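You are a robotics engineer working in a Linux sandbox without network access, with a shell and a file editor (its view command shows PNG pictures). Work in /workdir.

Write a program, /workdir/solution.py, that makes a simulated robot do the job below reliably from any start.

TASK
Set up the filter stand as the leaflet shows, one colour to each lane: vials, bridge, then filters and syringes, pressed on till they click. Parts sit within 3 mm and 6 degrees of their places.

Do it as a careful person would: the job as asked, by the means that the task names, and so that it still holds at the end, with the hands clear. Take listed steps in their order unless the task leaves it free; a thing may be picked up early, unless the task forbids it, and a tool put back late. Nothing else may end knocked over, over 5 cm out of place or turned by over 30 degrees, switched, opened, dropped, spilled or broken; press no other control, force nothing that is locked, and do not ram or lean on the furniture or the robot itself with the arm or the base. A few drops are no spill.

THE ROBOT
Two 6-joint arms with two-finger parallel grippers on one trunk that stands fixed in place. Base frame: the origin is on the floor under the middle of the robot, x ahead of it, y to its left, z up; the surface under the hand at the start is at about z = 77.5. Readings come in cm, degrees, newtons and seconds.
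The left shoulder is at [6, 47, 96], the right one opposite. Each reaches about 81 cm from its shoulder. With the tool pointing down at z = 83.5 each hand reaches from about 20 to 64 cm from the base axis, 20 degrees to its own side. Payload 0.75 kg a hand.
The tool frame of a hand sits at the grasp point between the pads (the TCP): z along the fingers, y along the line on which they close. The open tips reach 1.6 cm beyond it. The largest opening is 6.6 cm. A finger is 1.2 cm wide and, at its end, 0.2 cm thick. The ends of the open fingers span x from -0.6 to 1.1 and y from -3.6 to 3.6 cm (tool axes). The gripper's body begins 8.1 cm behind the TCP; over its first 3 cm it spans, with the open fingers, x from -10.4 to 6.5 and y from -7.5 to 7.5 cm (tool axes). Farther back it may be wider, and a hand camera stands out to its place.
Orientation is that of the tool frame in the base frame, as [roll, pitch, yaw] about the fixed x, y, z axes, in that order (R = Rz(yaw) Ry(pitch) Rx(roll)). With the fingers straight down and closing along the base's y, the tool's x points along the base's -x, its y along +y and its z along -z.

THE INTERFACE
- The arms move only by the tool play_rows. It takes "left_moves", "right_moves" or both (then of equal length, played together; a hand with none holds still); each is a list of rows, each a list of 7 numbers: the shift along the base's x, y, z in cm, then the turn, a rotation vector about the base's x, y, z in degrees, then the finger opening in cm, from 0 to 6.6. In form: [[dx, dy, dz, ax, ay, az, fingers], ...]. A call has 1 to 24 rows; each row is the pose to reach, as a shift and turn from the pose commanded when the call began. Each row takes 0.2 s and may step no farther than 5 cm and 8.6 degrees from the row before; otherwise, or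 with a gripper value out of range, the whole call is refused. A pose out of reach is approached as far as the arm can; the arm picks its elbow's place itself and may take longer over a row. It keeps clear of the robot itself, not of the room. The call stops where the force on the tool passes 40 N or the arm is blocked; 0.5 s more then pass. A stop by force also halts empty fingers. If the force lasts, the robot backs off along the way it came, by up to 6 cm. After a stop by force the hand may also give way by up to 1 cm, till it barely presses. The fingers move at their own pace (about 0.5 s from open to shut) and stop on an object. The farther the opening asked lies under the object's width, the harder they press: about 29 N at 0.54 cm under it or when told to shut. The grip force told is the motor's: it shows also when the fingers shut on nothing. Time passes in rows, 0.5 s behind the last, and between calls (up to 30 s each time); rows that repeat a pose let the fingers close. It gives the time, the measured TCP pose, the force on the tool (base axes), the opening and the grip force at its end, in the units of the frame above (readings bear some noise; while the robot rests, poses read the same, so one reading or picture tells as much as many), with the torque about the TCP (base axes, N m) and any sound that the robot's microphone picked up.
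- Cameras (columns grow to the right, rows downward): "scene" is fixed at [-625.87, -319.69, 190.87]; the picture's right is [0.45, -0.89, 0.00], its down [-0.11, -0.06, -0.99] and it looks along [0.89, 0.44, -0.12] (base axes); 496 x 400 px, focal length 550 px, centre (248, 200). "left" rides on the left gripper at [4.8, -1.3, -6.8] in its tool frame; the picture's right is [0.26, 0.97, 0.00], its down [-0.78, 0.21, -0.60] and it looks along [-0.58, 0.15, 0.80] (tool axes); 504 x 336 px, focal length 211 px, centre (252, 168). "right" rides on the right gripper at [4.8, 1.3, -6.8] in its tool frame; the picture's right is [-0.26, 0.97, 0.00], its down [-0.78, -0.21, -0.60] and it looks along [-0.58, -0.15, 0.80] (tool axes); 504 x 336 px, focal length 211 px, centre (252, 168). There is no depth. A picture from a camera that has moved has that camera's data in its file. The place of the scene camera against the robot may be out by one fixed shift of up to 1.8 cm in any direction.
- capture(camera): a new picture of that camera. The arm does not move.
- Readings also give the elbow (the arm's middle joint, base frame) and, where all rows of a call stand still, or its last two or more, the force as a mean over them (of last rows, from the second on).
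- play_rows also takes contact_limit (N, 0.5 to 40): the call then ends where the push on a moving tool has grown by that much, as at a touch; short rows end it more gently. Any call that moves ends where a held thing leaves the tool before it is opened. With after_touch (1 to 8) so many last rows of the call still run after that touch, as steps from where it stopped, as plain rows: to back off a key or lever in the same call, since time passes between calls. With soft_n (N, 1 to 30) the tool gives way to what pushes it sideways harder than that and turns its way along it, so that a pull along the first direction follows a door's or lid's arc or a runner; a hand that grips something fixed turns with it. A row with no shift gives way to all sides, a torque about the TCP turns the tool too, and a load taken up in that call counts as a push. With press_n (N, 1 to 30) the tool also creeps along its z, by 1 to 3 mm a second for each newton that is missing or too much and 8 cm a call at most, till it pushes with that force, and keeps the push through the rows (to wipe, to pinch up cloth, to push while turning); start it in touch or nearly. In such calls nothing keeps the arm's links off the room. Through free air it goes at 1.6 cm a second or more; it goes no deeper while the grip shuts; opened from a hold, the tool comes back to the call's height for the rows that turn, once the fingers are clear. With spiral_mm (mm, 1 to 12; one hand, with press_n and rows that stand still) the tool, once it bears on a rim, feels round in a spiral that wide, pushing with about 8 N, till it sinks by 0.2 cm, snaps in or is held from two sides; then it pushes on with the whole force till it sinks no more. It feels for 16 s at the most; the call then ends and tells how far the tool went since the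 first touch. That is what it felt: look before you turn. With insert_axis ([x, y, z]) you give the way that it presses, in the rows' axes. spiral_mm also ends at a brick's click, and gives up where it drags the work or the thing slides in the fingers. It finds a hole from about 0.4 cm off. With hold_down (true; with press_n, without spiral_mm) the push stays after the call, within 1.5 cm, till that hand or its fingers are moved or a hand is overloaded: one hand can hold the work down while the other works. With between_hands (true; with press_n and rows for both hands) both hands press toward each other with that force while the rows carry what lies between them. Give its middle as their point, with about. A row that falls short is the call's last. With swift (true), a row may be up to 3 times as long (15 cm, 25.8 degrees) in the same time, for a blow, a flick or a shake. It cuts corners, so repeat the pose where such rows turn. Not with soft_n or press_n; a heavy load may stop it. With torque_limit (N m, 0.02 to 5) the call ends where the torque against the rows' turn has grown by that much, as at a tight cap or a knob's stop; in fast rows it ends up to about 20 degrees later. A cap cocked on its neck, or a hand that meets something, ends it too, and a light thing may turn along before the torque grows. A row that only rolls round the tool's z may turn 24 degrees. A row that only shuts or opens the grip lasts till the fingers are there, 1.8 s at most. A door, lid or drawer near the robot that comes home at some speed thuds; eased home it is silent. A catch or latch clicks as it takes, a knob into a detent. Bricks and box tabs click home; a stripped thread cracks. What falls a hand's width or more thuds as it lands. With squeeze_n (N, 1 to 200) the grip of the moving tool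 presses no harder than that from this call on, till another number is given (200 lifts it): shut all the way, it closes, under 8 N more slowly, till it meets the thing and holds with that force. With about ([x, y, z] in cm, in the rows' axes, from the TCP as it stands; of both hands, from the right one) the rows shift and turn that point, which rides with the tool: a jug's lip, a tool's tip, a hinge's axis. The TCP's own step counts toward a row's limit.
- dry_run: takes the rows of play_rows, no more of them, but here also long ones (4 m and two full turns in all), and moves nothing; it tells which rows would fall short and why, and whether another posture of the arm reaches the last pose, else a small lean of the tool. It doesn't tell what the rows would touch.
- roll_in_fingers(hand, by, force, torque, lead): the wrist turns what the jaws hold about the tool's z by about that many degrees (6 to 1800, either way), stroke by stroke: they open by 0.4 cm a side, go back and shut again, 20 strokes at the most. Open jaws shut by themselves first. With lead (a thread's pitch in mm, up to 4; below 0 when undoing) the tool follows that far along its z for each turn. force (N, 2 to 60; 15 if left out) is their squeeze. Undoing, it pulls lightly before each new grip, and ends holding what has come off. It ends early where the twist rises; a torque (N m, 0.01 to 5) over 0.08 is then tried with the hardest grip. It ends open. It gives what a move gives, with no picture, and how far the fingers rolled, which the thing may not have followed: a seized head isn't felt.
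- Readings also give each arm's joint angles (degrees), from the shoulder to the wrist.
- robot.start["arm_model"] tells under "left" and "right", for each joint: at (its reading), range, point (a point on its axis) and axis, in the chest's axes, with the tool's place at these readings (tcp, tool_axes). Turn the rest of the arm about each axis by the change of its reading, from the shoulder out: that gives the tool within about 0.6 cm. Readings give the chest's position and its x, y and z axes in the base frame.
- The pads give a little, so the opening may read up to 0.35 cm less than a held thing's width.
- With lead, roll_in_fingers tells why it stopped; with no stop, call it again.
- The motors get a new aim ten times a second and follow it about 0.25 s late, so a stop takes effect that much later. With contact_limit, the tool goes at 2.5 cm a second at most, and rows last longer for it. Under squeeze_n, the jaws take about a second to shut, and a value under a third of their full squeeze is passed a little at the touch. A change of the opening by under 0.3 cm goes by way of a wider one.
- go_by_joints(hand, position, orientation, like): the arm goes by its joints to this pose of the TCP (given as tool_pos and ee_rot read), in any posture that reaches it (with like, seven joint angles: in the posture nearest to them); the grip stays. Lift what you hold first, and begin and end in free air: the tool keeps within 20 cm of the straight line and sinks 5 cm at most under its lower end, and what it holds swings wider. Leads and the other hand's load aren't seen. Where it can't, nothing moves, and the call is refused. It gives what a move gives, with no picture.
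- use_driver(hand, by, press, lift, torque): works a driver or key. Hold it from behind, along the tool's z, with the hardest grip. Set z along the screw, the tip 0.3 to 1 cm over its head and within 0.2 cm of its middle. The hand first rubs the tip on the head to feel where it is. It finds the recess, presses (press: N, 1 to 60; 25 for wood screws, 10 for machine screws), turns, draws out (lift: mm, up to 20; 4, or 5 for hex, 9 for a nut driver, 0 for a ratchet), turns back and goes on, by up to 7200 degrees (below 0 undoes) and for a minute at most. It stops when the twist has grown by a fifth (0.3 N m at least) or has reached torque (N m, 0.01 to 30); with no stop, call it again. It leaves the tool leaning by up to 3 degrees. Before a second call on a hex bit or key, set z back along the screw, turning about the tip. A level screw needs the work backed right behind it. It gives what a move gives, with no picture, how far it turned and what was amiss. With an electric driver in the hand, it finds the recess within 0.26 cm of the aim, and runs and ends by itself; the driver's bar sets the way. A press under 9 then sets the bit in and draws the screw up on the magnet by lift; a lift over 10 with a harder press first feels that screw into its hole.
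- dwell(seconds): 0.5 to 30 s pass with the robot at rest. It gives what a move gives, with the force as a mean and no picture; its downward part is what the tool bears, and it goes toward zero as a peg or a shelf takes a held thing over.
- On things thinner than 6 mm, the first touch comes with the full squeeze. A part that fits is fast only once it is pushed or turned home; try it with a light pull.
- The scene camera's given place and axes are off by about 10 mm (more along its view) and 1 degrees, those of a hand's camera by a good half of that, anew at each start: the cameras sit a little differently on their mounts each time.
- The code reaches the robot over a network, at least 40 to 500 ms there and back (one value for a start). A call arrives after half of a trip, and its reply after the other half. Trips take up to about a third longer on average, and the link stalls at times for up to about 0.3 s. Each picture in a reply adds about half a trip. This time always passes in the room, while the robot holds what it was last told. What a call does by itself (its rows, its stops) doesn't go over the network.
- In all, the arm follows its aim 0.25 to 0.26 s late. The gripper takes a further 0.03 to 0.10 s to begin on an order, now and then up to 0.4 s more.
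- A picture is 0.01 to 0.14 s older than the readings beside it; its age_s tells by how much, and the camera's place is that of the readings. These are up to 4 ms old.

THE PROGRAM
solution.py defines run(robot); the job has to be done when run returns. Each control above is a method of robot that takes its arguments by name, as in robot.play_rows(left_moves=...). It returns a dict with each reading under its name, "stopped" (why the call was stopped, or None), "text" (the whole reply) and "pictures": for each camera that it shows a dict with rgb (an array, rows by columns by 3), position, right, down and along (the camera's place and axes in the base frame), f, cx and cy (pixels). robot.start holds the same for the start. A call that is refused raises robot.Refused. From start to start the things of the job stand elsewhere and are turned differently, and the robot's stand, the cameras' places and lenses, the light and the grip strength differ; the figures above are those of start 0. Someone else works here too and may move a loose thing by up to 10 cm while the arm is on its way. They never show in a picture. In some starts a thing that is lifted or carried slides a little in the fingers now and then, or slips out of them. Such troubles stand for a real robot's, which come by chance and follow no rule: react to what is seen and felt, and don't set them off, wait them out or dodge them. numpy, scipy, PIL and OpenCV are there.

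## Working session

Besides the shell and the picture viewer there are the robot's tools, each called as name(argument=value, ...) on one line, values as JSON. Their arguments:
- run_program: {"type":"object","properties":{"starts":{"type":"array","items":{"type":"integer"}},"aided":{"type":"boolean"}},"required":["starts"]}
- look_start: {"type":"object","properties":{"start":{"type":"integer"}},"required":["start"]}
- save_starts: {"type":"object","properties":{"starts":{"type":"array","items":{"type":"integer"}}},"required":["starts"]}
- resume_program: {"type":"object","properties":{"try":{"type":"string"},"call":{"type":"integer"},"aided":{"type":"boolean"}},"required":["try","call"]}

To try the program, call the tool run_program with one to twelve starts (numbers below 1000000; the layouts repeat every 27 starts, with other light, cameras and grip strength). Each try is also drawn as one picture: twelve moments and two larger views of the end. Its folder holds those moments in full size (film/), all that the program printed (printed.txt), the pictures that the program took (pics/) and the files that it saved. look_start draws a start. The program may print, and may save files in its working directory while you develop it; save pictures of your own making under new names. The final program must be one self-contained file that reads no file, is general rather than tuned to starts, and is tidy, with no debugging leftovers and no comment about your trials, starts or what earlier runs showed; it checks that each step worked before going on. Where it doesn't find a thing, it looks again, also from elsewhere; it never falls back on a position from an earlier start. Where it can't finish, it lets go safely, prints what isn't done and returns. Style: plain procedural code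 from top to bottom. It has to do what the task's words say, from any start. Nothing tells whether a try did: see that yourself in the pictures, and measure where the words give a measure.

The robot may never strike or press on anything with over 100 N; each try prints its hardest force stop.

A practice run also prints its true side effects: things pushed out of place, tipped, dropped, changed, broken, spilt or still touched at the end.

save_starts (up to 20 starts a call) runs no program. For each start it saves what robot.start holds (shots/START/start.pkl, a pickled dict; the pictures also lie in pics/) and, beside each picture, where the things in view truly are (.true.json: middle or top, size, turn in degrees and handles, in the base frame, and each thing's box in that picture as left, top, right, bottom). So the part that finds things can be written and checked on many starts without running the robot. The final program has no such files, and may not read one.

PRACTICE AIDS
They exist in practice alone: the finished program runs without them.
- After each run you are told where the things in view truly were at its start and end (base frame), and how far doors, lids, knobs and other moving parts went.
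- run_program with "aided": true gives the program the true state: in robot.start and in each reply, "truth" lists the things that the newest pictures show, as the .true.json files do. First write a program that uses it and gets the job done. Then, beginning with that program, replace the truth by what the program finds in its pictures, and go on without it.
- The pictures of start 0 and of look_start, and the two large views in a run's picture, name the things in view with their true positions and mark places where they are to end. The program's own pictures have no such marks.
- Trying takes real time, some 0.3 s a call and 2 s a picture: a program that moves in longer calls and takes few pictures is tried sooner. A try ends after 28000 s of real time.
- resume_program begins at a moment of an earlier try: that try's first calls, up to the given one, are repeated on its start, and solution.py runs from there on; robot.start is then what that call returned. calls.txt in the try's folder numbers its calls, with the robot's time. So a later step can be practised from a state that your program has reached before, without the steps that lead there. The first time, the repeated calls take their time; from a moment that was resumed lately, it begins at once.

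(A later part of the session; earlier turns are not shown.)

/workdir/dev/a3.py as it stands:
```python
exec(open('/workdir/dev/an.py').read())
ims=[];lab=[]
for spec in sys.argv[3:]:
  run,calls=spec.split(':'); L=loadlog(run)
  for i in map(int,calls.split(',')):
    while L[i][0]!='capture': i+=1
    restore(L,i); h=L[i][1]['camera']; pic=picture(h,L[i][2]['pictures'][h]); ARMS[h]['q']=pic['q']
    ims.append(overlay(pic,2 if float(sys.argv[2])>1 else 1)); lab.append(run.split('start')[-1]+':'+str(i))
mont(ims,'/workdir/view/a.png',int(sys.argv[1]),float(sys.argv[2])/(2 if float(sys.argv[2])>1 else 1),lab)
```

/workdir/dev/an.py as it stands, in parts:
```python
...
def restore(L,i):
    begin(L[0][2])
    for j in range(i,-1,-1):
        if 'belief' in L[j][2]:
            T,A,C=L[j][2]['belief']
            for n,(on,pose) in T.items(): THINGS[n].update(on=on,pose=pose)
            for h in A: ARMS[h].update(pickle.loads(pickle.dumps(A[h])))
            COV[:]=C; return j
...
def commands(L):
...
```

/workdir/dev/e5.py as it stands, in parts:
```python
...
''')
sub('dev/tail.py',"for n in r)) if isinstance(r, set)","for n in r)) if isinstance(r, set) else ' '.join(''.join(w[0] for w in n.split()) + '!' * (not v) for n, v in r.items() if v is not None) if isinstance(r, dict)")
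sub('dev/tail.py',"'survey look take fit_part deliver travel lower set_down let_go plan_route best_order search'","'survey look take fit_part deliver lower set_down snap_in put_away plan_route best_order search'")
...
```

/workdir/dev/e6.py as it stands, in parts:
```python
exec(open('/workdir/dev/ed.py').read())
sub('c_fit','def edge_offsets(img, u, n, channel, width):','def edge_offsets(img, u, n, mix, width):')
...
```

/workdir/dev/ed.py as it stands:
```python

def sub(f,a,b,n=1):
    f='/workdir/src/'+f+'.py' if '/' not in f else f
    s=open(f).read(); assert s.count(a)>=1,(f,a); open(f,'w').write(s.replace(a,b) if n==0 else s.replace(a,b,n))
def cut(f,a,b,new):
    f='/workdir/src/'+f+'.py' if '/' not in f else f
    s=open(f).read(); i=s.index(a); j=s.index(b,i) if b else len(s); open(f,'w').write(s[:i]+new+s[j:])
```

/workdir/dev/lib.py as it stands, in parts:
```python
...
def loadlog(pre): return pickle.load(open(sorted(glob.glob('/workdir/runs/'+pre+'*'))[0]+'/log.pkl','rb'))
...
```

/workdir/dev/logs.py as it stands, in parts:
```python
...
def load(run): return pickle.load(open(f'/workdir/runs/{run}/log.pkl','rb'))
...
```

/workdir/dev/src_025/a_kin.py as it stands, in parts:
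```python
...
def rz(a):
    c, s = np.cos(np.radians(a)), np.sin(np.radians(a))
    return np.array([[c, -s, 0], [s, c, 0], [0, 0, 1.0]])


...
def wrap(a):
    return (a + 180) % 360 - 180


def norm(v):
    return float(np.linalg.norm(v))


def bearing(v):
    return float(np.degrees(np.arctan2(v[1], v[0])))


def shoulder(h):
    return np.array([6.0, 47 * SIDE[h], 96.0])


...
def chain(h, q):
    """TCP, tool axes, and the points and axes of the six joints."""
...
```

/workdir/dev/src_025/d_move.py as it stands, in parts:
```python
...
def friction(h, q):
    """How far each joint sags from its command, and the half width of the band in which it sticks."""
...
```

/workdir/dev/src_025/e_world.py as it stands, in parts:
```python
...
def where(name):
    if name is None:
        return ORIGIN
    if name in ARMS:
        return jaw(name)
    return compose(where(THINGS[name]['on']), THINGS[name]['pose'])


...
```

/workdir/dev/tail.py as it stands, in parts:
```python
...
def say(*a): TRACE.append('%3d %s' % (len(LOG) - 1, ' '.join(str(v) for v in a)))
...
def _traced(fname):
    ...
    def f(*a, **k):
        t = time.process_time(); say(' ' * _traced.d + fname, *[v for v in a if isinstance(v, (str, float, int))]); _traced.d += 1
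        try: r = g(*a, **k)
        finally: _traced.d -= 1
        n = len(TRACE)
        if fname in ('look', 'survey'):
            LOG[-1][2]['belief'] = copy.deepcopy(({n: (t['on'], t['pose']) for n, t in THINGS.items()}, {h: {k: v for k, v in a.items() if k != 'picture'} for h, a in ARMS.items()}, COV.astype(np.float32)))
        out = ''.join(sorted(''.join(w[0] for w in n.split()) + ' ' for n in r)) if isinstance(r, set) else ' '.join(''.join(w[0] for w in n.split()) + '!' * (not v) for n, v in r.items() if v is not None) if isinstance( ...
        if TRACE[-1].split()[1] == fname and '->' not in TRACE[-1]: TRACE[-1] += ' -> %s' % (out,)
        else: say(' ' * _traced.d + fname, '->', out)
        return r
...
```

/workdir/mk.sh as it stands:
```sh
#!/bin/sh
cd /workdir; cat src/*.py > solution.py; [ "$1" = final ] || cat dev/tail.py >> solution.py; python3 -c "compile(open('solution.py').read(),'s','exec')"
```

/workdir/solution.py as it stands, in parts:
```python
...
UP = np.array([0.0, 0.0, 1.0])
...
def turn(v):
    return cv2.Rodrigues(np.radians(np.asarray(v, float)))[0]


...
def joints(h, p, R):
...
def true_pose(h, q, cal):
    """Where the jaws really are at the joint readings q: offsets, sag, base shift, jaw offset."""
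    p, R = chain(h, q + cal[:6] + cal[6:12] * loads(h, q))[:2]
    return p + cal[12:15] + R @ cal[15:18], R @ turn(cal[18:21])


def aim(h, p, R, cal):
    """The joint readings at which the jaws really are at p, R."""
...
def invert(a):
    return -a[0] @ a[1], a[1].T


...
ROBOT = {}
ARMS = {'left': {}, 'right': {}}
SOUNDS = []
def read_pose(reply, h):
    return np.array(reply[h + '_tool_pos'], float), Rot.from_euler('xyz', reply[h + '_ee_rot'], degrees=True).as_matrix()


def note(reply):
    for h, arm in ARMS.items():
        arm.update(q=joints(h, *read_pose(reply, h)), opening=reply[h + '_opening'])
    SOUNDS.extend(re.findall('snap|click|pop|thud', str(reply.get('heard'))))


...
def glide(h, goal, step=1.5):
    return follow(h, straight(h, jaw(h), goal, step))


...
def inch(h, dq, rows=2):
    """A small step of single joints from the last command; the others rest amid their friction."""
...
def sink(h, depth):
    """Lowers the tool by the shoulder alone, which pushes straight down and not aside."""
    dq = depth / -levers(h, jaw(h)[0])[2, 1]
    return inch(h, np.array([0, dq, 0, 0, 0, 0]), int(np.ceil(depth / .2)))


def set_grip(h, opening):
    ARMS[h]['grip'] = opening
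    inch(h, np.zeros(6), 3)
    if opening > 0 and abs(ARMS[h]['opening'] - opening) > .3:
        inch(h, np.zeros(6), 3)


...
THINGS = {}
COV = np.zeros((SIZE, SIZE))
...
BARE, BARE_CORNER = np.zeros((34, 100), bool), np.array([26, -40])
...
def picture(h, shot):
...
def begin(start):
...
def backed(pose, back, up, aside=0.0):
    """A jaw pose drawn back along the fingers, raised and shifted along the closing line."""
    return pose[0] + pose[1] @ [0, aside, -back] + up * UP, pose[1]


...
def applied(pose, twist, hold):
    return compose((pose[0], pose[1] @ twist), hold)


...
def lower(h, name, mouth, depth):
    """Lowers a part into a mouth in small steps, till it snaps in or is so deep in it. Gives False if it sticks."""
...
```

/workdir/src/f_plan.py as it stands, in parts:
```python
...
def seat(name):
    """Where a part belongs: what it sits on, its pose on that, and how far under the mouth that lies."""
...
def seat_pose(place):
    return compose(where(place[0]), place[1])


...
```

```bash
cd /workdir && python3 dev/an.py 027_start112 299-323 | cut -c1-190; echo; python3 dev/an.py 027_start114 453-479 | cut -c1-190
```

```text
299 r 3 dq [0. 0. 0. 0. 0. 0.] F [3. 8. -1.] op 1.54 | est [0.07 -0.1 1.19] tilt 0.8 true [0.17 0.05 1.22] t1 
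300 r 3 dq [0.23 0.03 -0.14 0.05 0.1 -0.14] F [-6. -11. -2.] op 1.54 | est [-0.15 0.07 1.24] tilt 0.8 true [-0.13 0.25 1.22] t1 
301 r 3 dq [-0.23 0.08 -0.37 0.67 0.1 -0.89] F [-6. -12. -2.] op 1.54 | est [0.08 -0.04 1.37] tilt 0.8 true [0.17 0.15 1.32] t1 
302 r 3 dq [0.19 -0.13 0.23 -1.36 -0.18 1.45] F [4. 7. 0.] op 1.54 | est [0.01 0.06 1.5 ] tilt 0.5 true [0.07 0.15 1.52] t1 
303 r 4 dq [-0.02 0.4 -0.22 -0.15 -0.01 0.32] F [-0. -1. 4.] op 1.54 | est [0.05 0.08 1.17] tilt 0.5 true [0.07 0.25 1.12] t1 
304 r 3 dq [-0. 0.28 0.03 1.05 0.05 -0.95] F [-4. -8. 3.] op 1.54 | est [-0.1 0.08 0.67] tilt 1.1 true [-0.03 0.25 0.72] t1 
305 r 3 dq [-0.01 -0.03 0.16 -0.64 -0.21 0.6 ] F [0. 3. 5.] op 1.54 | est [-0.03 0.07 0.69] tilt 0.9 true [0.07 0.25 0.72] t1 
306 r 3 dq [0.01 0.09 -0.07 0.04 0.15 -0.34] F [-10. -21. 4.] op 1.54 | est [-0.01 0.02 0.59] tilt 1.1 true [0.07 0.25 0.52] t1 
307 r 3 dq [-0.04 0.27 0.08 0.07 -0.06 0.04] F [-2. -3. 4.] op 1.54 | est [-0.02 -0.02 0.17] tilt 1.4 true [0.07 0.15 0.12] t1 
308 r 3 dq [-0.02 0.05 0.08 -0.45 -0.14 0.49] F [-2. -4. 5.] op 1.54 | est [0.04 -0.03 0.11] tilt 1.3 true [0.17 0.15 0.12] t1 
309 r 3 dq [-0.08 0.14 -0.12 0.57 -0.18 -0.47] F [-0. -2. 3.] op 1.54 | est [0.06 0.01 0.02] tilt 1.3 true [0.17 0.25 0.02] t1 snap, pop
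310 r 5 dq [0.33 -1.09 0.05 -0. 1.27 -0.16] F [5. 9. -6.] op 1.54 | est [-0.21 -0.07 1.11] tilt 1.3 true [-0.13 0.15 1.12] t1 
311 r 3 dq [-0.32 -0.08 0.04 0.06 -0.48 -0.08] F [-4. -8. -2.] op 1.54 | est [0.12 -0.16 1.3 ] tilt 0.9 true [0.27 0.05 1.32] t1 
312 r 3 dq [0.17 0.09 -0.65 0.02 -0.18 -0.05] F [2. 4. -2.] op 1.54 | est [0.02 0.17 1.77] tilt 0.3 true [0.07 0.25 1.82] t0 
313 r 3 dq [-0.05 -0.05 0.08 0.16 -0.2 -0.06] F [5. 12. -3.] op 1.54 | est [0.04 0.19 1.81] tilt 0.1 true [0.07 0.25 1.82] t0 
314 r 3 dq [-0.08 -0.03 0.82 -0.04 -0.06 0.19] F [2. 6. -4.] op 1.54 | est [-0.01 -0.04 1.18] tilt 0.8 true [0.07 0.15 1.22] t1 
315 r 3 dq [-0.02 -0.05 -0.51 0.03 0.25 -0.32] F [-4. -7. -3.] op 1.54 | est [0.12 -0.03 1.61] tilt 0.5 true [0.17 0.15 1.62] t1 
316 r 4 dq [0. 0.03 0.22 -0.01 -0.39 0.17] F [2. 6. 4.] op 1.54 | est [0.07 0.05 1.5 ] tilt 0.4 true [0.07 0.15 1.52] t0 
317 r 4 dq [0.02 0.37 0.06 -0.15 0.04 0.3 ] F [-6. -11. 1.] op 1.54 | est [0.04 0.01 0.95] tilt 0.8 true [0.07 0.15 0.92] t1 
318 r 3 dq [-0. 0.26 -0.06 0.3 0.16 -0.29] F [-6. -14. 2.] op 1.54 | est [-0. -0.03 0.59] tilt 1.2 true [0.07 0.15 0.52] t1 
319 r 3 dq [0.03 0.29 0.04 -0.43 -0.04 0.41] F [-8. -17. 2.] op 1.54 | est [0. -0.06 0.21] tilt 1.4 true [0.17 0.15 0.22] t1 
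320 r 3 dq [0.03 0.06 -0.04 -0.19 -0. 0.03] F [-4. -7. 3.] op 1.54 | est [0.01 -0.05 0.18] tilt 1.4 true [0.17 0.15 0.12] t1 
321 r 3 dq [0.03 0.08 0.07 -0.73 -0.2 0.75] F [-1. -1. 4.] op 1.54 | est [0.05 -0.01 0.13] tilt 1.2 true [0.17 0.15 0.12] t1 
322 r 3 dq [0.01 0.03 0.01 -0. -0.02 0.1 ] F [-1. -1. 4.] op 1.54 | est [0.03 0. 0.09] tilt 1.2 true [0.17 0.15 0.02] t1 
323 r 3 dq [0.02 0.11 -0.12 0.37 0.05 -0.78] F [2. 6. 6.] op 1.54 | est [0.01 0. -0. ] tilt 1.5 true [0.07 0.25 0.02] t1 

453 r 3 dq [0. 0. 0. 0. 0. 0.] F [2. 4. -2.] op 1.50 | est [0.16 -0.01 1.49] tilt 0.2 true [0.26 0.08 1.52] t0 
454 r 3 dq [0.14 -0.04 0.18 -0.09 0.01 0.16] F [4. 7. -1.] op 1.50 | est [-0. 0.08 1.41] tilt 0.2 true [0.06 0.18 1.42] t0 
455 r 4 dq [0.07 0.32 0.06 -0.78 0.06 0.95] F [1. 4. 4.] op 1.50 | est [-0.04 0.11 1.02] tilt 0.2 true [0.06 0.18 1.02] t0 
456 r 3 dq [-0.18 0. 0.33 0.85 -0.02 -0.98] F [-1. -1. -1.] op 1.50 | est [0.03 -0.14 0.64] tilt 0.6 true [0.16 -0.02 0.62] t1 
457 r 3 dq [0.25 0.04 -0.7 0.92 0.26 -0.71] F [-6. -12. 1.] op 1.50 | est [-0.17 0.14 1.02] tilt 0.5 true [-0.04 0.28 1.02] t1 
458 r 3 dq [-0.33 0.02 -0.28 -0.36 -0.01 0.09] F [0. 1. -1.] op 1.50 | est [0.26 -0.1 1.28] tilt 0.1 true [0.36 -0.02 1.22] t0 
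459 r 3 dq [0.24 -0.07 0.35 -0.64 -0.14 0.71] F [4. 7. -1.] op 1.50 | est [-0.01 0.11 1.17] tilt 0.1 true [0.06 0.18 1.22] t0 
460 r 3 dq [-0.06 -0.02 0.7 -0.25 -0.06 0.48] F [-2. -3. 0.] op 1.50 | est [-0.07 -0.05 0.65] tilt 0.5 true [0.06 0.08 0.62] t1 
461 r 3 dq [-0.01 0.27 -0.01 -0.02 -0.04 0.07] F [-7. -14. 5.] op 1.50 | est [-0.08 -0.06 0.31] tilt 0.7 true [0.06 0.08 0.32] t1 
462 r 3 dq [0.01 0.21 -0.1 -0.52 -0.04 0.49] F [-5. -8. 5.] op 1.50 | est [-0.04 -0.03 0.19] tilt 0.6 true [0.16 0.08 0.22] t1 
463 r 3 dq [0.03 0.11 -0.37 1.53 0.31 -1.73] F [-5. -8. 5.] op 1.50 | est [-0.09 -0.08 0.13] tilt 1.1 true [0.16 0.08 0.12] t1 
464 r 3 dq [-0.01 0.11 0.05 -1.19 -0.13 1.17] F [-5. -8. 6.] op 1.50 | est [-0.01 -0.05 0.1 ] tilt 0.7 true [0.16 0.08 0.12] t1 
465 r 3 dq [-0. 0.09 -0.13 0.74 -0.04 -0.79] F [-8. -14. 7.] op 1.50 | est [-0.05 -0.04 -0. ] tilt 1.0 true [0.16 0.18 0.02] t1 snap, pop
466 r 5 dq [0.02 -0.71 -0.17 1.18 0.21 -1.32] F [5. 9. -7.] op 1.50 | est [-0.06 -0.04 0.92] tilt 0.7 true [0.06 0.18 0.92] t1 
467 r 3 dq [0.02 -0.05 -0.18 -0.33 0.08 0.58] F [-3. -6. -3.] op 1.50 | est [-0.02 0.03 1.17] tilt 0.4 true [0.06 0.18 1.12] t0 
468 r 3 dq [-0.01 -0.03 0.19 0.15 -0.19 -0.28] F [-8. -13. 3.] op 1.50 | est [-0.08 0.03 1.05] tilt 0.5 true [0.06 0.18 1.02] t1 
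469 r 3 dq [-0.2 -0.04 -0. -0.12 -0.1 0.09] F [-3. -2. -2.] op 1.50 | est [0.12 -0.1 1.13] tilt 0.4 true [0.26 0.08 1.12] t0 
470 r 3 dq [0.46 0.13 -0.65 -0.65 0.33 0.84] F [1. 2. -2.] op 1.50 | est [-0.17 0.35 1.56] tilt 0.5 true [-0.04 0.38 1.52] t0 
471 r 3 dq [-0.51 -0.1 0.72 -0.61 -0.2 0.47] F [2. 1. -2.] op 1.50 | est [0.27 -0.17 1.18] tilt 0.1 true [0.36 -0.02 1.22] t0 
472 r 3 dq [0.39 -0.05 0.04 0.01 -0.01 0.03] F [3. 3. -2.] op 1.50 | est [-0.13 0.17 1.22] tilt 0.1 true [-0.04 0.28 1.22] t0 
473 r 3 dq [-0.29 -0.04 0.42 -0.99 -0.18 0.87] F [7. 13. -5.] op 1.50 | est [0.15 -0.1 1.07] tilt 0.1 true [0.26 0.08 1.02] t0 
474 r 3 dq [0.03 0.12 -0.27 1.46 0.16 -1.44] F [-1. -2. 2.] op 1.50 | est [0.07 -0.1 0.93] tilt 0.4 true [0.16 -0.02 0.92] t0 
475 r 3 dq [-0.01 -0.06 0.15 -0.29 -0.27 0.53] F [-2. -6. -1.] op 1.50 | est [0.02 -0.02 0.94] tilt 0.4 true [0.16 0.08 0.92] t0 
476 r 3 dq [0.03 0.14 -0.35 0.86 0.14 -1. ] F [-9. -17. 4.] op 1.50 | est [-0. -0. 0.92] tilt 0.5 true [0.16 0.18 0.92] t1 
477 r 3 dq [0.03 0.16 -0.12 -0.17 0.11 0.2 ] F [-7. -13. 6.] op 1.50 | est [0.01 0.01 0.83] tilt 0.5 true [0.16 0.18 0.82] t1 
478 r 3 dq [0.01 0.08 0.09 -1.07 -0.01 1.15] F [-7. -12. 4.] op 1.50 | est [0.06 0.02 0.78] tilt 0.2 true [0.16 0.18 0.72] t0 
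479 r 3 dq [0.03 0.18 -0.16 -0.44 0.09 0.51] F [2. 2. 2.] op 1.50 | est [0.09 0.05 0.72] tilt 0.2 true [0.16 0.18 0.72] t0 
```

```bash
cd /workdir && python3 dev/a3.py 3 1.0 027_start112:297,325,331 027_start114:451,481,487 027_start119:700,721,727
```

```text
(no output)
```

View /workdir/view/a.png

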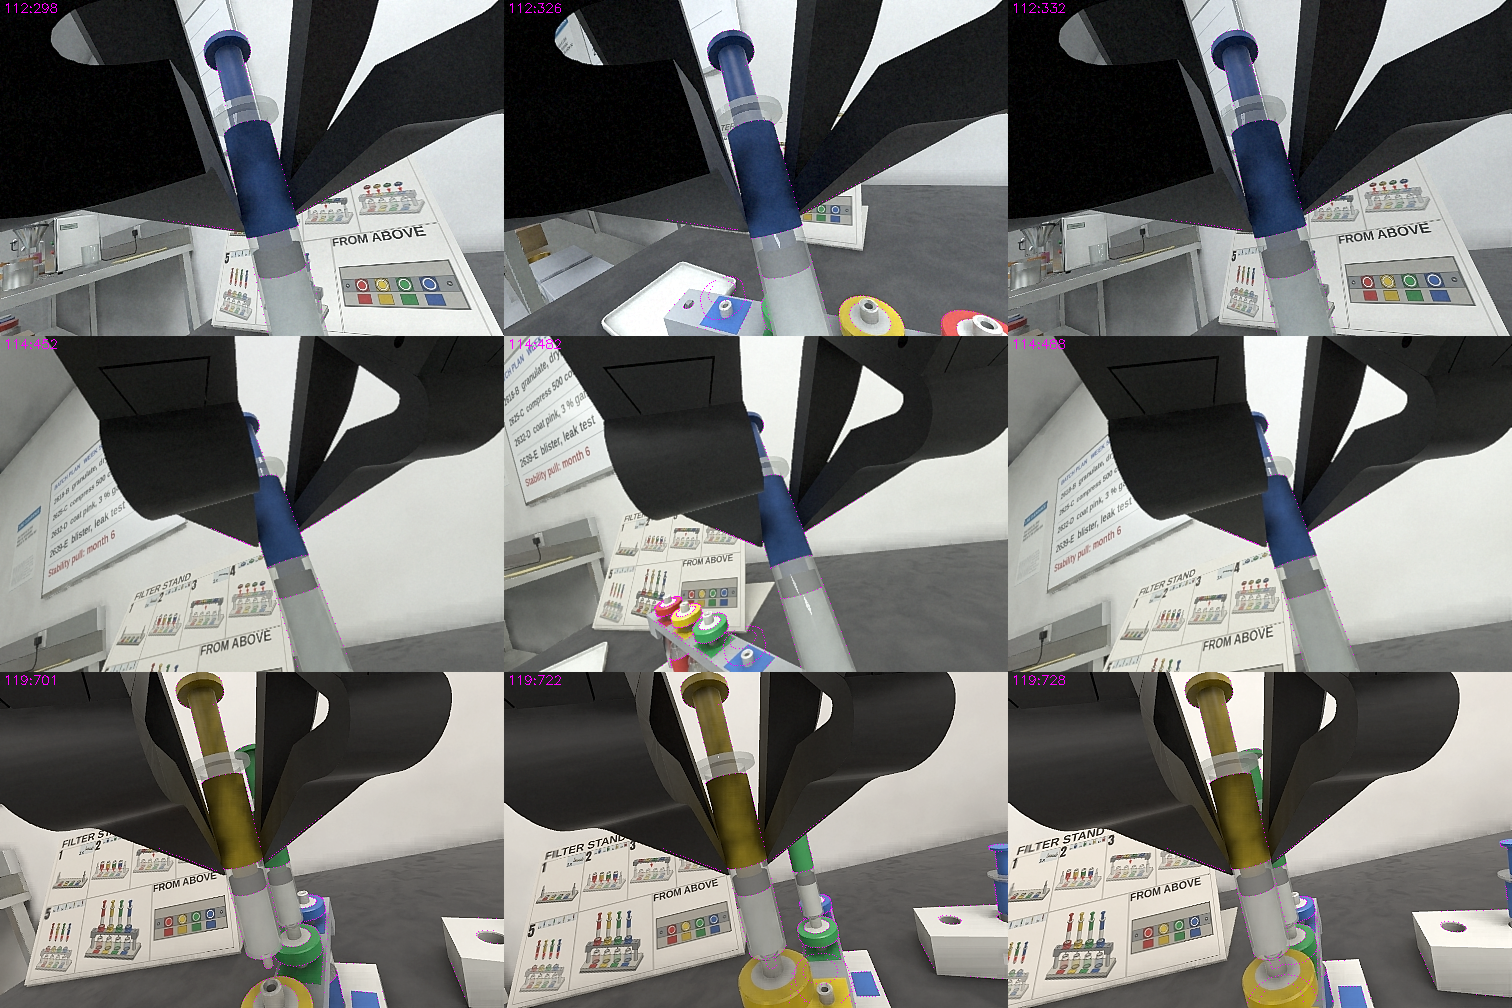

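```bash
cd /workdir && cat > dev/d7.py <<'EOF'
exec(open('/workdir/dev/an.py').read())
for tag in sys.argv[1:]:
    L=loadlog(tag); C=commands(L)
    for i,(n,kw,r) in enumerate(L):
        if n!='play_rows' or 'snap' not in str(r.get('heard')): continue
        names=[k for k in r['state'] if 'syringe' in k]
        if not names: continue
        name=names[0]; j=restore(L,i); h=C[i][0]; g=seat_pose(seat(name)); A=rz(bearing(where(name)[0]-shoulder(h)))
        def st(k):
            p=L[k][2]['state'][name]; return np.r_[(p[0]-g[0])@A, np.degrees(p[1][:,2]@A)[:2]]
        sag,band=friction(h,C[i-1][2]); e=(C[i-1][2]-C[i-1][1]-sag)
        R=chain(h,C[i][2])[1]
        k0=max(k for k in range(j+1,i) if st(k)[2]>.6)
        print(tag[-3:],i,h[0],'tilt%.0f az%+.0f r%.0f'%(np.degrees(np.arccos(-R[2,2])),wrap(bearing(R[:,2])-bearing(A[:,0])),norm((g[0]-shoulder(h))[:2])),'n%d'%(i-k0),'mouth',st(k0)[:2],'before',st(i-1),'after',st(i),'dq',e[[0,1,2,3,4]],'POP'*('pop' in r['heard']))
EOF
python3 dev/d7.py 024_start3 $(ls runs | grep ^027) | sed 's/\[ /[/g; s/  */ /g; s/0\./\./g'
```

```text
rt3 391 l tilt51 az+99 r48 n2 mouth [.04 .01] before [-.02 -.06 .21 1.49 -.07] after [-.03 -.08 .14 1.62 -.06] dq [.09 -1.3 -.3 .2 -.06] 
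rt3 427 l tilt49 az-99 r46 n3 mouth [.06 .06] before [-.03 -.02 .21 .87 .05] after [-.02 -.02 .19 .81 .06] dq [-.06 -1.17 -.06 -.08 -.24] 
rt3 453 l tilt50 az-94 r45 n2 mouth [.04 .01] before [-.02 .01 .42 .64 -.36] after [. -.04 .29 .79 -.17] dq [.1 -.97 -.27 -.19 -.18] 
rt3 482 l tilt60 az-91 r45 n1 mouth [-.01 -.05] before [-.01 -.05 .62 .71 -.24] after [-.07 -.06 .18 1.31 -.06] dq [-.05 -1.1 -.17 -.27 -.24] 
112 309 r tilt66 az-12 r76 n4 mouth [.04 .06] before [-. -.05 .11 1.3 .21] after [.04 -.04 .02 1.29 .05] dq [-. -1.52 -.24 -.13 .11] POP
112 563 r tilt57 az-18 r73 n5 mouth [.11 -.07] before [. -.04 .1 1.21 .06] after [. .05 .03 1.52 .26] dq [-.03 -1.71 .13 -.26 -.08] POP
112 940 r tilt57 az+20 r70 n4 mouth [.05 .05] before [.02 . .21 1.32 -.16] after [-.07 -.01 .01 1.89 -.24] dq [-.13 -1.55 .05 .18 .31] 
112 975 r tilt48 az+14 r67 n5 mouth [-. -.15] before [.07 -.12 .13 1.16 . ] after [.03 -.1 .05 1.3 -.1 ] dq [-.02 -1.77 .1 -.29 -.07] 
114 465 r tilt76 az-16 r77 n5 mouth [-.09 .02] before [-.04 -.03 .1 .73 -.03] after [-.06 .01 -. .98 -.04] dq [.04 -1.42 -.38 -.34 .08] POP
115 346 r tilt45 az+1 r71 n5 mouth [. -.04] before [-.01 -.05 .13 .41 1.13] after [.06 -.03 .05 .72 1.07] dq [-.02 -1.7 .07 .05 -.34] 
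115 566 r tilt44 az+13 r70 n5 mouth [.01 -.02] before [.01 -.02 .14 .99 .01] after [. . .07 1.09 .01] dq [-.02 -1.47 -.15 .31 -.04] 
115 590 r tilt45 az+21 r70 n3 mouth [.09 -.01] before [.12 .01 .55 .28 .44] after [-.01 .01 .04 .92 .41] dq [-.04 -1.52 -.15 .14 -.28] 
119 681 r tilt47 az+19 r65 n4 mouth [.04 .04] before [-.02 .05 .14 1.57 -.13] after [-.01 .05 .06 1.57 -.13] dq [-.18 -1.17 -.41 .1 .45] 
119 710 r tilt49 az-17 r62 n4 mouth [-.06 -.03] before [-.15 -.05 .19 1.21 -.15] after [-.05 -. .02 1.23 -.08] dq [-.24 -1.38 .11 .49 -.19] POP
119 1034 r tilt40 az+10 r59 n5 mouth [-.03 -.04] before [-.02 .01 .13 1.55 .32] after [-.03 .02 .05 1.56 .24] dq [-.23 -1.54 -.21 .4 .42] 
119 1064 r tilt57 az+46 r69 n4 mouth [.06 .07] before [-.05 .01 .11 1.16 .08] after [-.02 .01 . 1.09 .16] dq [-.24 -1.37 -.68 -.37 .57] 
121 357 r tilt48 az-24 r62 n3 mouth [.09 -.05] before [-.06 -. .15 .41 1.14] after [-.03 -.01 .01 .4 1.14] dq [-.1 -1.25 -.29 .39 -.09] 
121 381 r tilt56 az-18 r71 n5 mouth [.01 .02] before [-.07 .02 .11 1.23 -.09] after [-.09 .02 .02 1.35 -.06] dq [-.06 -1.81 -.06 .39 -.24] 
121 606 r tilt54 az-52 r65 n5 mouth [.04 -.02] before [. -.03 .1 .83 .3 ] after [-. -.02 -.01 .95 .27] dq [.04 -1.28 -.38 .21 . ] 
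127 338 r tilt54 az+72 r59 n5 mouth [-.1 -.11] before [-.04 -.08 .15 1.29 .13] after [-.01 -.06 .04 1.19 -.14] dq [.03 -1.28 -.34 -.28 -.24] 
131 308 r tilt48 az+8 r68 n5 mouth [-.04 -.03] before [-.01 -.01 .16 1.47 .21] after [.02 -. .07 1.49 .14] dq [.01 -1.24 -.44 .05 .11] 
131 336 r tilt41 az+3 r64 n4 mouth [-.07 -.06] before [-.12 -.01 .14 1.87 -.39] after [-.02 -.04 .06 1.77 -.39] dq [-.07 -1.34 -.33 .01 .07] 
131 366 r tilt48 az+23 r60 n4 mouth [.02 . ] before [.04 .04 .27 1.39 .01] after [-.02 -.02 .06 1.65 .19] dq [.02 -1.07 -.3 .22 -.03] 
131 389 r tilt40 az+16 r56 n3 mouth [-.1 -.04] before [-.01 -.05 .25 1.38 .32] after [-.04 -.08 .02 1.72 .26] dq [-.05 -1.03 -.17 .37 -.07] 
134 375 l tilt47 az+80 r54 n4 mouth [.01 -.03] before [.01 -.01 .13 1.2 .37] after [.03 -.07 -.01 1.27 .35] dq [. -1.2 -.03 .27 -.12] 
134 431 l tilt59 az-37 r69 n5 mouth [-.07 -.04] before [-.09 .06 .02 1.22 -.03] after [-.1 .05 -.05 1.27 .06] dq [.04 -1.75 .48 .04 -.31] 
134 457 l tilt61 az-59 r64 n6 mouth [-.07 . ] before [-.02 -.01 .03 1.4 .53] after [.02 -.02 -.06 1.12 .78] dq [-.02 -1.56 -.14 -.17 -.08] 
```

```bash
cd /workdir && cat > dev/d8.py <<'EOF'
exec(open('/workdir/dev/an.py').read())
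tag=sys.argv[1]; L=loadlog(tag); C=commands(L)
for sp in sys.argv[2:]:
  a,b=map(int,sp.split('-'))
  for i in range(a,b+1):
    n,kw,r=L[i]
    if n!='play_rows' or not r['state']: continue
    name=list(r['state'])[0]; restore(L,i); h=C[i][0]; g=seat_pose(seat(name)); A=rz(bearing(g[0]-shoulder(h))); p=r['state'][name]
    sag,band=friction(h,C[i][2]); e=C[i][2]-C[i][1]-sag
    T=[(x['name'][:4],x['centre'],x['foot_top_z'][0],x['tilt']) for x in r.get('truth',[]) if x['name'] in('disc filter','sample syringe') and norm(np.array(x['centre'][:2])-g[0][:2])<1.5]
    print(i,np.r_[(p[0]-g[0])@A, np.degrees(p[1][:,2]@A)[:2]],'e',e[:5],T,r.get('heard') or '')
EOF
python3 dev/d8.py 027_start112 307-310 321-324 340-347 | sed 's/\[ /[/g; s/  */ /g; s/0\./\./g'; python3 dev/d8.py 027_start119 708-720 738-747| sed 's/\[ /[/g; s/  */ /g; s/0\./\./g'; sed -i "s/if 'syringe' in k\]/if os.environ.get('K','syringe') in k]/" dev/d7.py; K=filter python3 dev/d7.py 027_start112 027_start119 027_start114 | sed 's/\[ /[/g; s/  */ /g; s/0\./\./g'
```

```text
307 [-.02 .01 .17 1.39 .22] e [.02 -1.38 -.32 .32 .24] [('samp', [49.6, 15.4, 95.9], 89.7, 1)] 
308 [-. -.05 .11 1.3 .21] e [-. -1.52 -.24 -.13 .11] [('samp', [49.7, 15.4, 95.8], 89.7, 1)] 
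309 [.04 -.04 .02 1.29 .06] e [-.08 -1.57 -.36 .44 -.07] [('samp', [49.7, 15.5, 95.7], 89.6, 1)] snap, pop
310 [-.18 .13 1.11 1.31 .25] e [.01 1.75 -.97 .69 .97] [('samp', [49.4, 15.4, 96.8], 9.7, 1)] 
321 [.01 -.05 .13 1.21 .25] e [.03 -1.32 -.33 -.37 .04] [('samp', [49.7, 15.4, 95.8], 89.7, 1)] 
322 [.02 -.02 .09 1.21 .17] e [.04 -1.48 -.33 -.38 .02] [('samp', [49.7, 15.4, 95.8], 89.6, 1)] 
323 [.01 -. -. 1.4 .51] e [.05 -1.56 -.45 -. .07] [('samp', [49.6, 15.5, 95.7], 89.6, 1)] 
324 [-.02 -.07 2.16 .4 .07] e [.04 1.27 .29 .06 .08] [('samp', [49.6, 15.3, 97.8], 91.8, 0)] 
340 [-.02 -.1 .57 1.02 .3 ] e [-.03 -1.43 -.15 -.34 .11] [('samp', [49.7, 15.3, 96.3], 9.2, 1)] 
341 [-.03 -.07 .35 1.13 .17] e [. -1.44 -.16 -.57 .13] [('samp', [49.6, 15.3, 96.0], 89.9, 1)] 
342 [-.1 .01 .07 1.5 .05] e [-.07 -1.58 .05 .54 -.04] [('samp', [49.6, 15.4, 95.7], 89.6, 1)] 
343 [-.08 -. .06 1.6 .14] e [-.06 -1.57 -.37 .92 .22] [('samp', [49.6, 15.4, 95.7], 89.6, 2)] 
344 [-.04 -.01 -.01 1.6 .18] e [-.06 -1.58 -.58 .93 .25] [('samp', [49.6, 15.4, 95.7], 89.6, 2)] 
345 [-. -.04 -.02 1.42 .26] e [-.02 -1.73 -.53 .05 .16] [('samp', [49.6, 15.4, 95.7], 89.6, 1)] 
346 [.03 -.03 -.02 1.31 .35] e [-.02 -1.91 -.46 -.07 -.04] [('samp', [49.6, 15.4, 95.7], 89.6, 1)] 
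347 [-.01 .09 2. .7 -.09] e [-.05 1.61 -.23 .98 .38] [('samp', [49.5, 15.4, 97.7], 91.6, 1)] 
708 [-.14 -.05 .3 1.16 -.27] e [-.29 -1.22 .02 .77 -.13] [('disc', [52.8, -6.5, 88.9], 87.5, 0), ('samp', [53.0, -6.6, 95.9], 89.8, 1)] 
709 [-.15 -.05 .19 1.21 -.15] e [-.24 -1.38 .11 .49 -.19] [('disc', [52.8, -6.5, 88.9], 87.5, 0), ('samp', [53.0, -6.5, 95.8], 89.7, 1)] 
710 [-.05 -. .02 1.23 -.08] e [-.22 -1.32 -.05 .39 -.32] [('disc', [52.9, -6.5, 88.9], 87.4, 1), ('samp', [53.0, -6.5, 95.7], 89.6, 1)] snap, pop
711 [.06 .05 1.52 .27 -.07] e [-.19 1.3 -.01 .7 .13] [('disc', [53.0, -6.4, 9.4], 89.0, 1), ('samp', [53.0, -6.4, 97.2], 91.1, 1)] 
712 [.03 .09 1.39 .55 -.18] e [-.07 -1.1 -.37 1.2 .38] [('disc', [52.9, -6.4, 9.3], 88.8, 1), ('samp', [53.0, -6.4, 97.0], 9.9, 1)] 
713 [-.1 .11 .67 1.16 -.27] e [-.07 -1.08 -.08 1.17 .22] [('disc', [52.8, -6.5, 89.5], 88.1, 1), ('samp', [52.9, -6.4, 96.3], 9.2, 1)] 
714 [-.07 .01 .56 1.11 -.12] e [-.09 -1.16 -.07 .59 .18] [('disc', [52.9, -6.5, 89.4], 88.0, 1), ('samp', [53.0, -6.5, 96.2], 9.1, 1)] 
715 [-.12 .02 .28 1.42 -.16] e [-.11 -1.17 -.04 .79 .17] [('disc', [52.8, -6.5, 89.2], 87.7, 2), ('samp', [53.0, -6.5, 95.9], 89.8, 2)] 
716 [-.09 -. .18 1.49 -.27] e [-.14 -1.24 -.17 .88 .22] [('disc', [52.8, -6.5, 89.0], 87.6, 2), ('samp', [53.0, -6.5, 95.8], 89.7, 2)] 
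717 [-.04 -.04 .13 1.46 -.04] e [-.15 -1.38 -.18 .65 .1 ] [('disc', [52.9, -6.5, 89.0], 87.5, 2), ('samp', [53.1, -6.5, 95.8], 89.7, 2)] 
718 [-.03 -.02 .08 1.37 . ] e [-.14 -1.6 -.04 .42 -.14] [('disc', [52.9, -6.5, 89.0], 87.5, 2), ('samp', [53.1, -6.4, 95.7], 89.6, 2)] 
719 [-.03 . .01 1.48 .03] e [-.17 -1.77 -.06 .74 -.21] [('disc', [52.9, -6.5, 88.9], 87.4, 2), ('samp', [53.1, -6.4, 95.7], 89.6, 2)] 
720 [-.03 .07 2.11 .17 -.31] e [-.28 1. .35 .83 -.17] [('disc', [52.9, -6.4, 91.0], 89.5, 1), ('samp', [53.0, -6.5, 97.8], 91.6, 1)] 
738 [.05 .16 .92 .79 -.15] e [-.24 -.33 .02 .7 .15] [('disc', [52.9, -6.4, 89.8], 88.3, 1), ('samp', [53.0, -6.3, 96.5], 9.4, 1)] 
739 [.03 .2 .69 .96 -.25] e [-.08 -1.38 -.19 .8 .09] [('disc', [52.8, -6.3, 89.5], 88.1, 1), ('samp', [53.0, -6.3, 96.3], 9.2, 1)] 
740 [.01 .08 .56 1. -.19] e [-.14 -1.52 -.09 .52 .06] [('disc', [52.9, -6.4, 89.4], 88.0, 1), ('samp', [53.0, -6.4, 96.2], 9.1, 1)] 
741 [-. .04 .13 1.32 -.22] e [-.25 -1.4 .01 .64 -.22] [('disc', [52.9, -6.5, 89.0], 87.5, 2), ('samp', [53.1, -6.4, 95.8], 89.6, 2)] 
742 [.05 .01 .11 1.27 .11] e [-.16 -1.51 -.06 .12 -.13] [('disc', [52.9, -6.5, 89.0], 87.5, 2), ('samp', [53.1, -6.4, 95.7], 89.6, 2)] 
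743 [.06 .02 .02 1.42 .18] e [-.15 -1.6 -.2 .22 -.04] [('disc', [52.9, -6.5, 88.9], 87.4, 2), ('samp', [53.1, -6.4, 95.7], 89.5, 2)] 
744 [.07 .02 .02 1.42 .18] e [-.15 -1.8 -.25 .24 -.02] [('disc', [52.9, -6.5, 88.9], 87.4, 2), ('samp', [53.1, -6.3, 95.7], 89.5, 2)] 
745 [.12 .03 .02 1.28 .33] e [-.06 -1.96 -.27 -.23 -. ] [('disc', [52.9, -6.4, 88.9], 87.4, 2), ('samp', [53.1, -6.3, 95.7], 89.6, 2)] 
746 [.11 .01 .01 1.42 .41] e [-.14 -2.23 -.25 .12 -.16] [('disc', [52.9, -6.4, 88.9], 87.4, 2), ('samp', [53.1, -6.3, 95.7], 89.5, 2)] 
747 [-.07 .03 1.96 .4 -.24] e [-.23 1.16 -.57 .72 .02] [('disc', [52.8, -6.5, 9.8], 89.4, 1), ('samp', [53.0, -6.5, 97.6], 91.5, 1)] 
112 197 r tilt34 az-5 r67 n2 mouth [.09 -.07] before [.09 -.07 .54 .41 .11] after [-.08 -.05 .04 1.22 .13] dq [-.05 -1.64 .1 -.14 -.4 ] 
112 225 r tilt43 az+21 r70 n3 mouth [-.04 .1 ] before [-.03 -. .16 .42 .17] after [-.04 -. .06 .61 .23] dq [-.07 -1.39 -.03 .11 -.18] 
112 252 r tilt55 az-2 r76 n3 mouth [.01 -.05] before [-.06 -.04 .21 .97 .56] after [-. -.05 .06 .57 .4 ] dq [.01 -.87 -1.14 -.43 .95] 
112 281 r tilt48 az+16 r73 n4 mouth [-.01 .1 ] before [-.04 -.02 .1 .55 .27] after [-.05 -.04 .04 .72 .4 ] dq [-.09 -1.42 -.14 .41 -.18] 
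119 571 r tilt24 az+0 r59 n4 mouth [.04 -.02] before [-.12 .04 .17 .8 .15] after [-.09 .03 .07 .8 .24] dq [-.1 -1.66 .24 .01 -.23] 
119 596 r tilt24 az-17 r62 n4 mouth [.04 .01] before [-.01 .01 .16 .64 -.32] after [.03 .03 .05 .53 -.39] dq [-.1 -1.33 -.23 .11 .17] 
119 625 r tilt35 az-9 r65 n3 mouth [.05 -.07] before [.01 -.07 .15 .6 -.07] after [-.05 -.06 .07 .9 -.1 ] dq [-.2 -1.53 -.06 .21 -.11] 
119 653 r tilt35 az-5 r69 n4 mouth [.03 .1 ] before [.02 .04 .16 .46 -.09] after [.02 -. .07 .56 -.09] dq [-.1 -1.42 -.38 .04 .12] 
114 190 l tilt23 az+7 r59 n3 mouth [.04 .04] before [-.05 -.02 .21 .68 .21] after [-.03 -.01 .08 .88 .23] dq [-.1 -1.21 -.17 .21 -.23] 
114 219 l tilt24 az-4 r60 n3 mouth [.13 -.07] before [.05 -.06 .17 .79 .02] after [.04 -.04 .1 .89 .02] dq [-.04 -1.19 -.33 .2 -.07] 
114 250 l tilt36 az-40 r61 n4 mouth [-.02 -.12] before [-.03 -.1 .23 .79 .08] after [.05 -.06 .13 .62 -.01] dq [-.02 -1.54 -.34 -.02 -.15] 
114 276 l tilt47 az-70 r59 n3 mouth [.02 .01] before [-.02 -.11 .21 .82 .36] after [.06 -.12 .12 .82 .36] dq [.1 -1.31 -.28 -.04 -.13] 
```

```bash
cd /workdir && grep -n "open(\|load" dev/x9.py dev/x_base.py dev/mk.sh dev/z*.py | head; cat dev/mk.sh; sed -n 305,313p runs/027_start112/calls.txt | cut -c1-160; ls runs/027_start112; du -sh runs; df -h /workdir | tail -1
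```

```text
dev/x_base.py:6:C1 = pickle.load(open('/workdir/dev/c1.pkl', 'rb'))
dev/x_base.py:15:    r['G'] = pickle.loads(pickle.dumps(G))
dev/x_base.py:22:        L = pickle.load(open(f'/workdir/runs/{resume[0]}/log.pkl', 'rb'))
dev/x_base.py:54:    pickle.dump(LOG, open('log.pkl', 'wb'))
dev/z1.py:2:L=load('014_start5'); S={r['G']['n']:r for t,r in L if 'left_tool_pos' not in r}
dev/z2.py:2:PICS,TH,pose=pickle.load(open('dims.pkl','rb'))
dev/z2.py:10:nf=len(V); L=load('014_start5')
dev/z3.py:3:PICS,TH,pose=pickle.load(open('dims.pkl','rb'))
dev/z3.py:11:  for t,r in load(run)[1:]:
dev/z3.py:13:        P=mkpic(r['pictures']['right'],'right',C1['006_start5','right'],3.16); H=load('011_start5')[-1][1]['G']['hold']
cat src/a_kin.py src/b_shape.py src/c_fit.py dev/x_base.py dev/x_vis.py dev/$1.py > solution.py; date
305 556.9 s play_rows
306 558.3 s play_rows
307 559.7 s play_rows
308 561.0 s play_rows
309 562.6 s play_rows
310 564.4 s play_rows
311 565.7 s play_rows
312 567.1 s play_rows
313 568.5 s play_rows
calls.txt
film
film.png
log.pkl
pics
printed.txt
solution.py
trace.txt
3.9G	runs
/dev/vda        252G  5.7G   76G   7% /
```

```bash
cd /workdir && cat > dev/res.py <<'EOF'

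import pickle
def resume(robot, tag, i):
    L = pickle.load(open('/workdir/runs/%s/log.pkl' % tag, 'rb'))
    ROBOT['it'] = robot; begin(L[0][2])
    j = max(j for j in range(i + 1) if 'belief' in L[j][2]); T, A, C = L[j][2]['belief'][:3]
    for n, (on, pose) in T.items(): THINGS[n].update(on=on, pose=pose)
    for h in A: ARMS[h].update(A[h])
    COV[:] = C
    if len(L[j][2]['belief']) > 3: BARE[:] = L[j][2]['belief'][3]
    for n, kw, r in L[j + 1:i + 1]:
        for h in ARMS:
            if h + '_moves' in kw:
                w = np.array(kw[h + '_moves'][-1]); p, R = chain(h, ARMS[h]['command'])[:2]
                ARMS[h].update(command=joints(h, p + w[:3], turn(w[3:6]) @ R), grip=w[6], lead=np.zeros(6))
    for h in ARMS:
        k = max(k for k in range(i + 1) if L[k][0] == 'capture' and L[k][1]['camera'] == h)
        ARMS[h]['picture'] = picture(h, L[k][2]['pictures'][h])
    note(robot.start if 'left_tool_pos' in robot.start else L[i - 1][2])
    say('resumed', tag, i, 'pos diff', [norm(read_pose(L[i][2], h)[0] - chain(h, ARMS[h]['q'])[0]) for h in ARMS if L[i][0] != 'capture'])
EOF
python3 - <<'EOF'
exec(open('/workdir/dev/ed.py').read())
sub('dev/tail.py',"COV.astype(np.float32)))","COV.copy(), BARE.copy()))")
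sub('dev/an.py',"T,A,C=L[j][2]['belief']","T,A,C=L[j][2]['belief'][:3]")
sub('d_move','def set_grip(','''def swung(h, pose, rise):
    """The pose from which the shoulder alone lowers the jaws by rise to the given one."""
    q = aim(h, *pose, ARMS[h]['cal'])
    return true_pose(h, q - [0, np.degrees(rise / norm((pose[0] - shoulder(h))[:2])), 0, 0, 0, 0], ARMS[h]['cal'])


def set_grip(''')
EOF
cat > dev/x10.py <<'EOF'

def run(robot):
    resume(robot, '027_start112', 309)
    h, name = 'right', 'blue syringe'; place = seat(name); g = seat_pose(place); A = rz(bearing(g[0] - shoulder(h)))
    def st(): p = where(name); return np.r_[(p[0] - g[0]) @ A, np.degrees(p[1][:, 2] @ A)[:2]]
    def lagq(): return (ARMS[h]['q'] - ARMS[h]['command'] - friction(h, ARMS[h]['q'])[0])[:5]
    R = where(name)[1]; twist = rz(bearing((g[1].T @ R)[:, 0]))
    def jaws(rise): return backed(applied(seat_pose(place), twist, invert(THINGS[name]['pose'])), 0, rise)
    loose = True
    for H, c, way in [(1.5, 1, 0), (9, 0, 1), (1.5, 0, 2), (9, 1, 3), (1.5, 1, 0), (1.5, .5, 1), (4, 1, 2), (1.5, 1, 3), (1.5, 1.5, 0)]:
        glide(h, jaws(H), .6)
        for _ in range(2): glide(h, swung(h, jaws(1.5 * (1 - c)), 1.5 * c), .6)
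        SOUNDS.clear(); print('H', H, 'c', c, 'hover', st())
        lower(h, name, g[0] + .72 * UP, 1.3); print('   ', st(), lagq(), SOUNDS)
        for _ in range(2):
            if not SOUNDS: sink(h, .25); print('    more', st(), lagq(), SOUNDS)
        if SOUNDS == ['snap']:
            for _ in range(2): inch(h, np.array([0, -.15, 0, 0, 0, 0]))
            print('    relaxed', st(), lagq(), SOUNDS)
            for k in range(14):
                inch(h, np.array([[.08, 0, 0, 0, 0, 0], [-.08, 0, 0, 0, 0, 0], [0, -.15, .25, 0, 0, 0], [0, .15, -.25, 0, 0, 0]][way]))
                if 'pop' in SOUNDS: break
                last = st(), lagq()
            print('    side', way, k, last, '->', st(), SOUNDS)
            if 'pop' not in SOUNDS: break
EOF
cat src/*.py dev/res.py dev/x10.py dev/tail.py > solution.py
```

```text
(no output)
```

resume_program(try="027_start112", call=309, aided=true)

```text
start 112: the program ran to its end; ended at 820 s after 177 calls; force stops 0; side effects: fs syringe blue is still touched; picture: runs/028_start112/film.png
truly, at the start (base frame, cm): filter stand middle [51.0, 7.9, 82.5], turned 101.0 degrees; port bridge middle [37.7, -0.4, 79.3], turned 92.0 degrees; collecting vial middle [69.6, 35.4, 80.3], turned -106.0 degrees; disc filter middle [45.5, -23.6, 79.9], turned -79.0 degrees; sample syringe middle [64.2, -36.2, 84.4], turned -72.0 degrees; disc filter middle [47.4, -33.8, 79.9], turned -79.0 degrees; sample syringe middle [62.6, -31.2, 84.4], turned -72.0 degrees; disc filter middle [44.5, -18.5, 79.9], turned -79.0 degrees; sample syringe middle [59.4, -21.4, 84.4], turned -72.0 degrees; disc filter middle [46.5, -28.7, 79.9], turned -79.0 degrees; sample syringe middle [61.0, -26.3, 84.4],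 turned -72.0 degrees; filter block middle [46.0, -26.1, 78.5], turned -79.0 degrees; syringe block middle [61.8, -28.8, 79.9], turned -72.0 degrees
truly, at the end (base frame, cm): collecting vial middle [49.5, 15.3, 81.0], turned -33.0 degrees; sample syringe middle [49.6, 15.5, 95.7], turned -31.0 degrees; vial tray middle [54.0, 32.0, 78.1], turned -90.0 degrees; filter leaflet middle [84.2, 30.8, 90.8], turned -87.0 degrees
H 1.5 c 1 hover [ 0.14 -0.12  1.52 -0.48  0.23]
    [0.01 0.01 0.08 0.32 0.26] [-0.   -1.79 -0.39 -0.32  0.09] []
    more [ 0.01  0.   -0.01  0.5   0.59] [-0.05 -1.87 -0.48  0.35  0.  ] []
    more [ 0.03  0.   -0.    0.4   0.42] [-0.07 -2.07 -0.45  0.32 -0.11] []
H 9 c 0 hover [-0.05  0.1   1.48  0.59  0.15]
    [0.08 0.03 0.   1.08 0.48] [ 0.   -2.11 -0.06 -0.28 -0.52] []
    more [ 0.07  0.03 -0.    1.26  0.57] [-0.04 -2.2  -0.34  0.62 -0.36] []
    more [ 0.09  0.02 -0.01  1.19  0.43] [ 0.01 -2.3  -0.47  0.03 -0.2 ] []
H 1.5 c 0 hover [0.02 0.05 1.65 0.4  0.19]
    [-0.09  0.04  0.01  1.41  0.21] [ 0.08 -1.8  -0.22 -0.65  0.12] []
    more [-0.1   0.04  0.01  1.58  0.52] [-0.01 -2.03 -0.2   0.45 -0.07] []
    more [-0.07  0.05  0.02  1.49  0.31] [-0.01 -2.19 -0.25  0.31 -0.07] []
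H 9 c 1 hover [ 0.01  0.09  1.2  -0.3  -0.09]
    [ 0.07 -0.21  0.69 -0.18  0.42] [ 0.05 -1.94 -0.14 -0.53 -0.01] []
    more [ 0.07 -0.19  0.68 -0.17  0.18] [ 0.05 -2.07 -0.26 -0.43  0.11] []
    more [ 0.09 -0.18  0.68 -0.09  0.34] [-0.   -2.21 -0.39  0.36  0.01] []
H 1.5 c 1 hover [ 0.06 -0.09  1.67 -0.58  0.07]
    [-0.06  0.02  0.08  0.51  0.02] [-0.02 -1.84 -0.18  0.66  0.03] []
    more [-0.05  0.01 -0.01  0.42  0.14] [ 0.02 -2.   -0.01 -0.16 -0.11] []
    more [ 0.02 -0.01 -0.02  0.32  0.14] [ 0.03 -1.96 -0.38 -0.29 -0.01] []
H 1.5 c 0.5 hover [-0.1   0.06  1.15  0.3   0.18]
    [0.06 0.   0.01 0.7  0.34] [ 0.01 -2.07  0.16 -0.31 -0.16] []
    more [ 0.07 -0.   -0.    0.71  0.22] [ 0.01 -2.17  0.   -0.29 -0.04] []
    more [ 0.08 -0.01 -0.01  0.62  0.17] [ 0.03 -2.35  0.03 -0.69 -0.07] []
H 4 c 1 hover [ 0.13  0.02  1.66 -0.78 -0.04]
    [-0.01  0.02  0.    0.42 -0.03] [-0.   -2.05 -0.07  0.12  0.12] []
    more [ 0.01  0.02 -0.01  0.42  0.34] [ 0.03 -2.18 -0.13 -0.03  0.08] []
    more [ 0.04  0.03 -0.    0.31  0.3 ] [ 0.01 -2.37 -0.06 -0.05 -0.12] []
H 1.5 c 1 hover [ 0.07  0.12  1.64 -0.69 -0.12]
    [ 0.04  0.04 -0.    0.21  0.1 ] [-0.05 -2.32  0.23 -0.07 -0.42] []
    more [ 0.04  0.02 -0.    0.31  0.18] [-0.03 -2.36 -0.11  0.13 -0.12] []
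    more [ 0.05  0.02 -0.02  0.3  -0.1 ] [-0.08 -2.52 -0.17  0.46 -0.13] []
H 1.5 c 1.5 hover [ 0.06  0.05  1.46 -0.99 -0.27]
    [ 0.08  0.03 -0.01 -0.09  0.22] [-0.02 -2.17  0.14  0.75 -0.19] []
    more [ 0.1   0.02 -0.   -0.28 -0.01] [-0.04 -2.38  0.25  0.26 -0.35] []
    more [ 0.14  0.01 -0.   -0.38  0.06] [-0.03 -2.52  0.23 -0.03 -0.43] []
calls 178 cpu 2 heard ['snap, pop']
```

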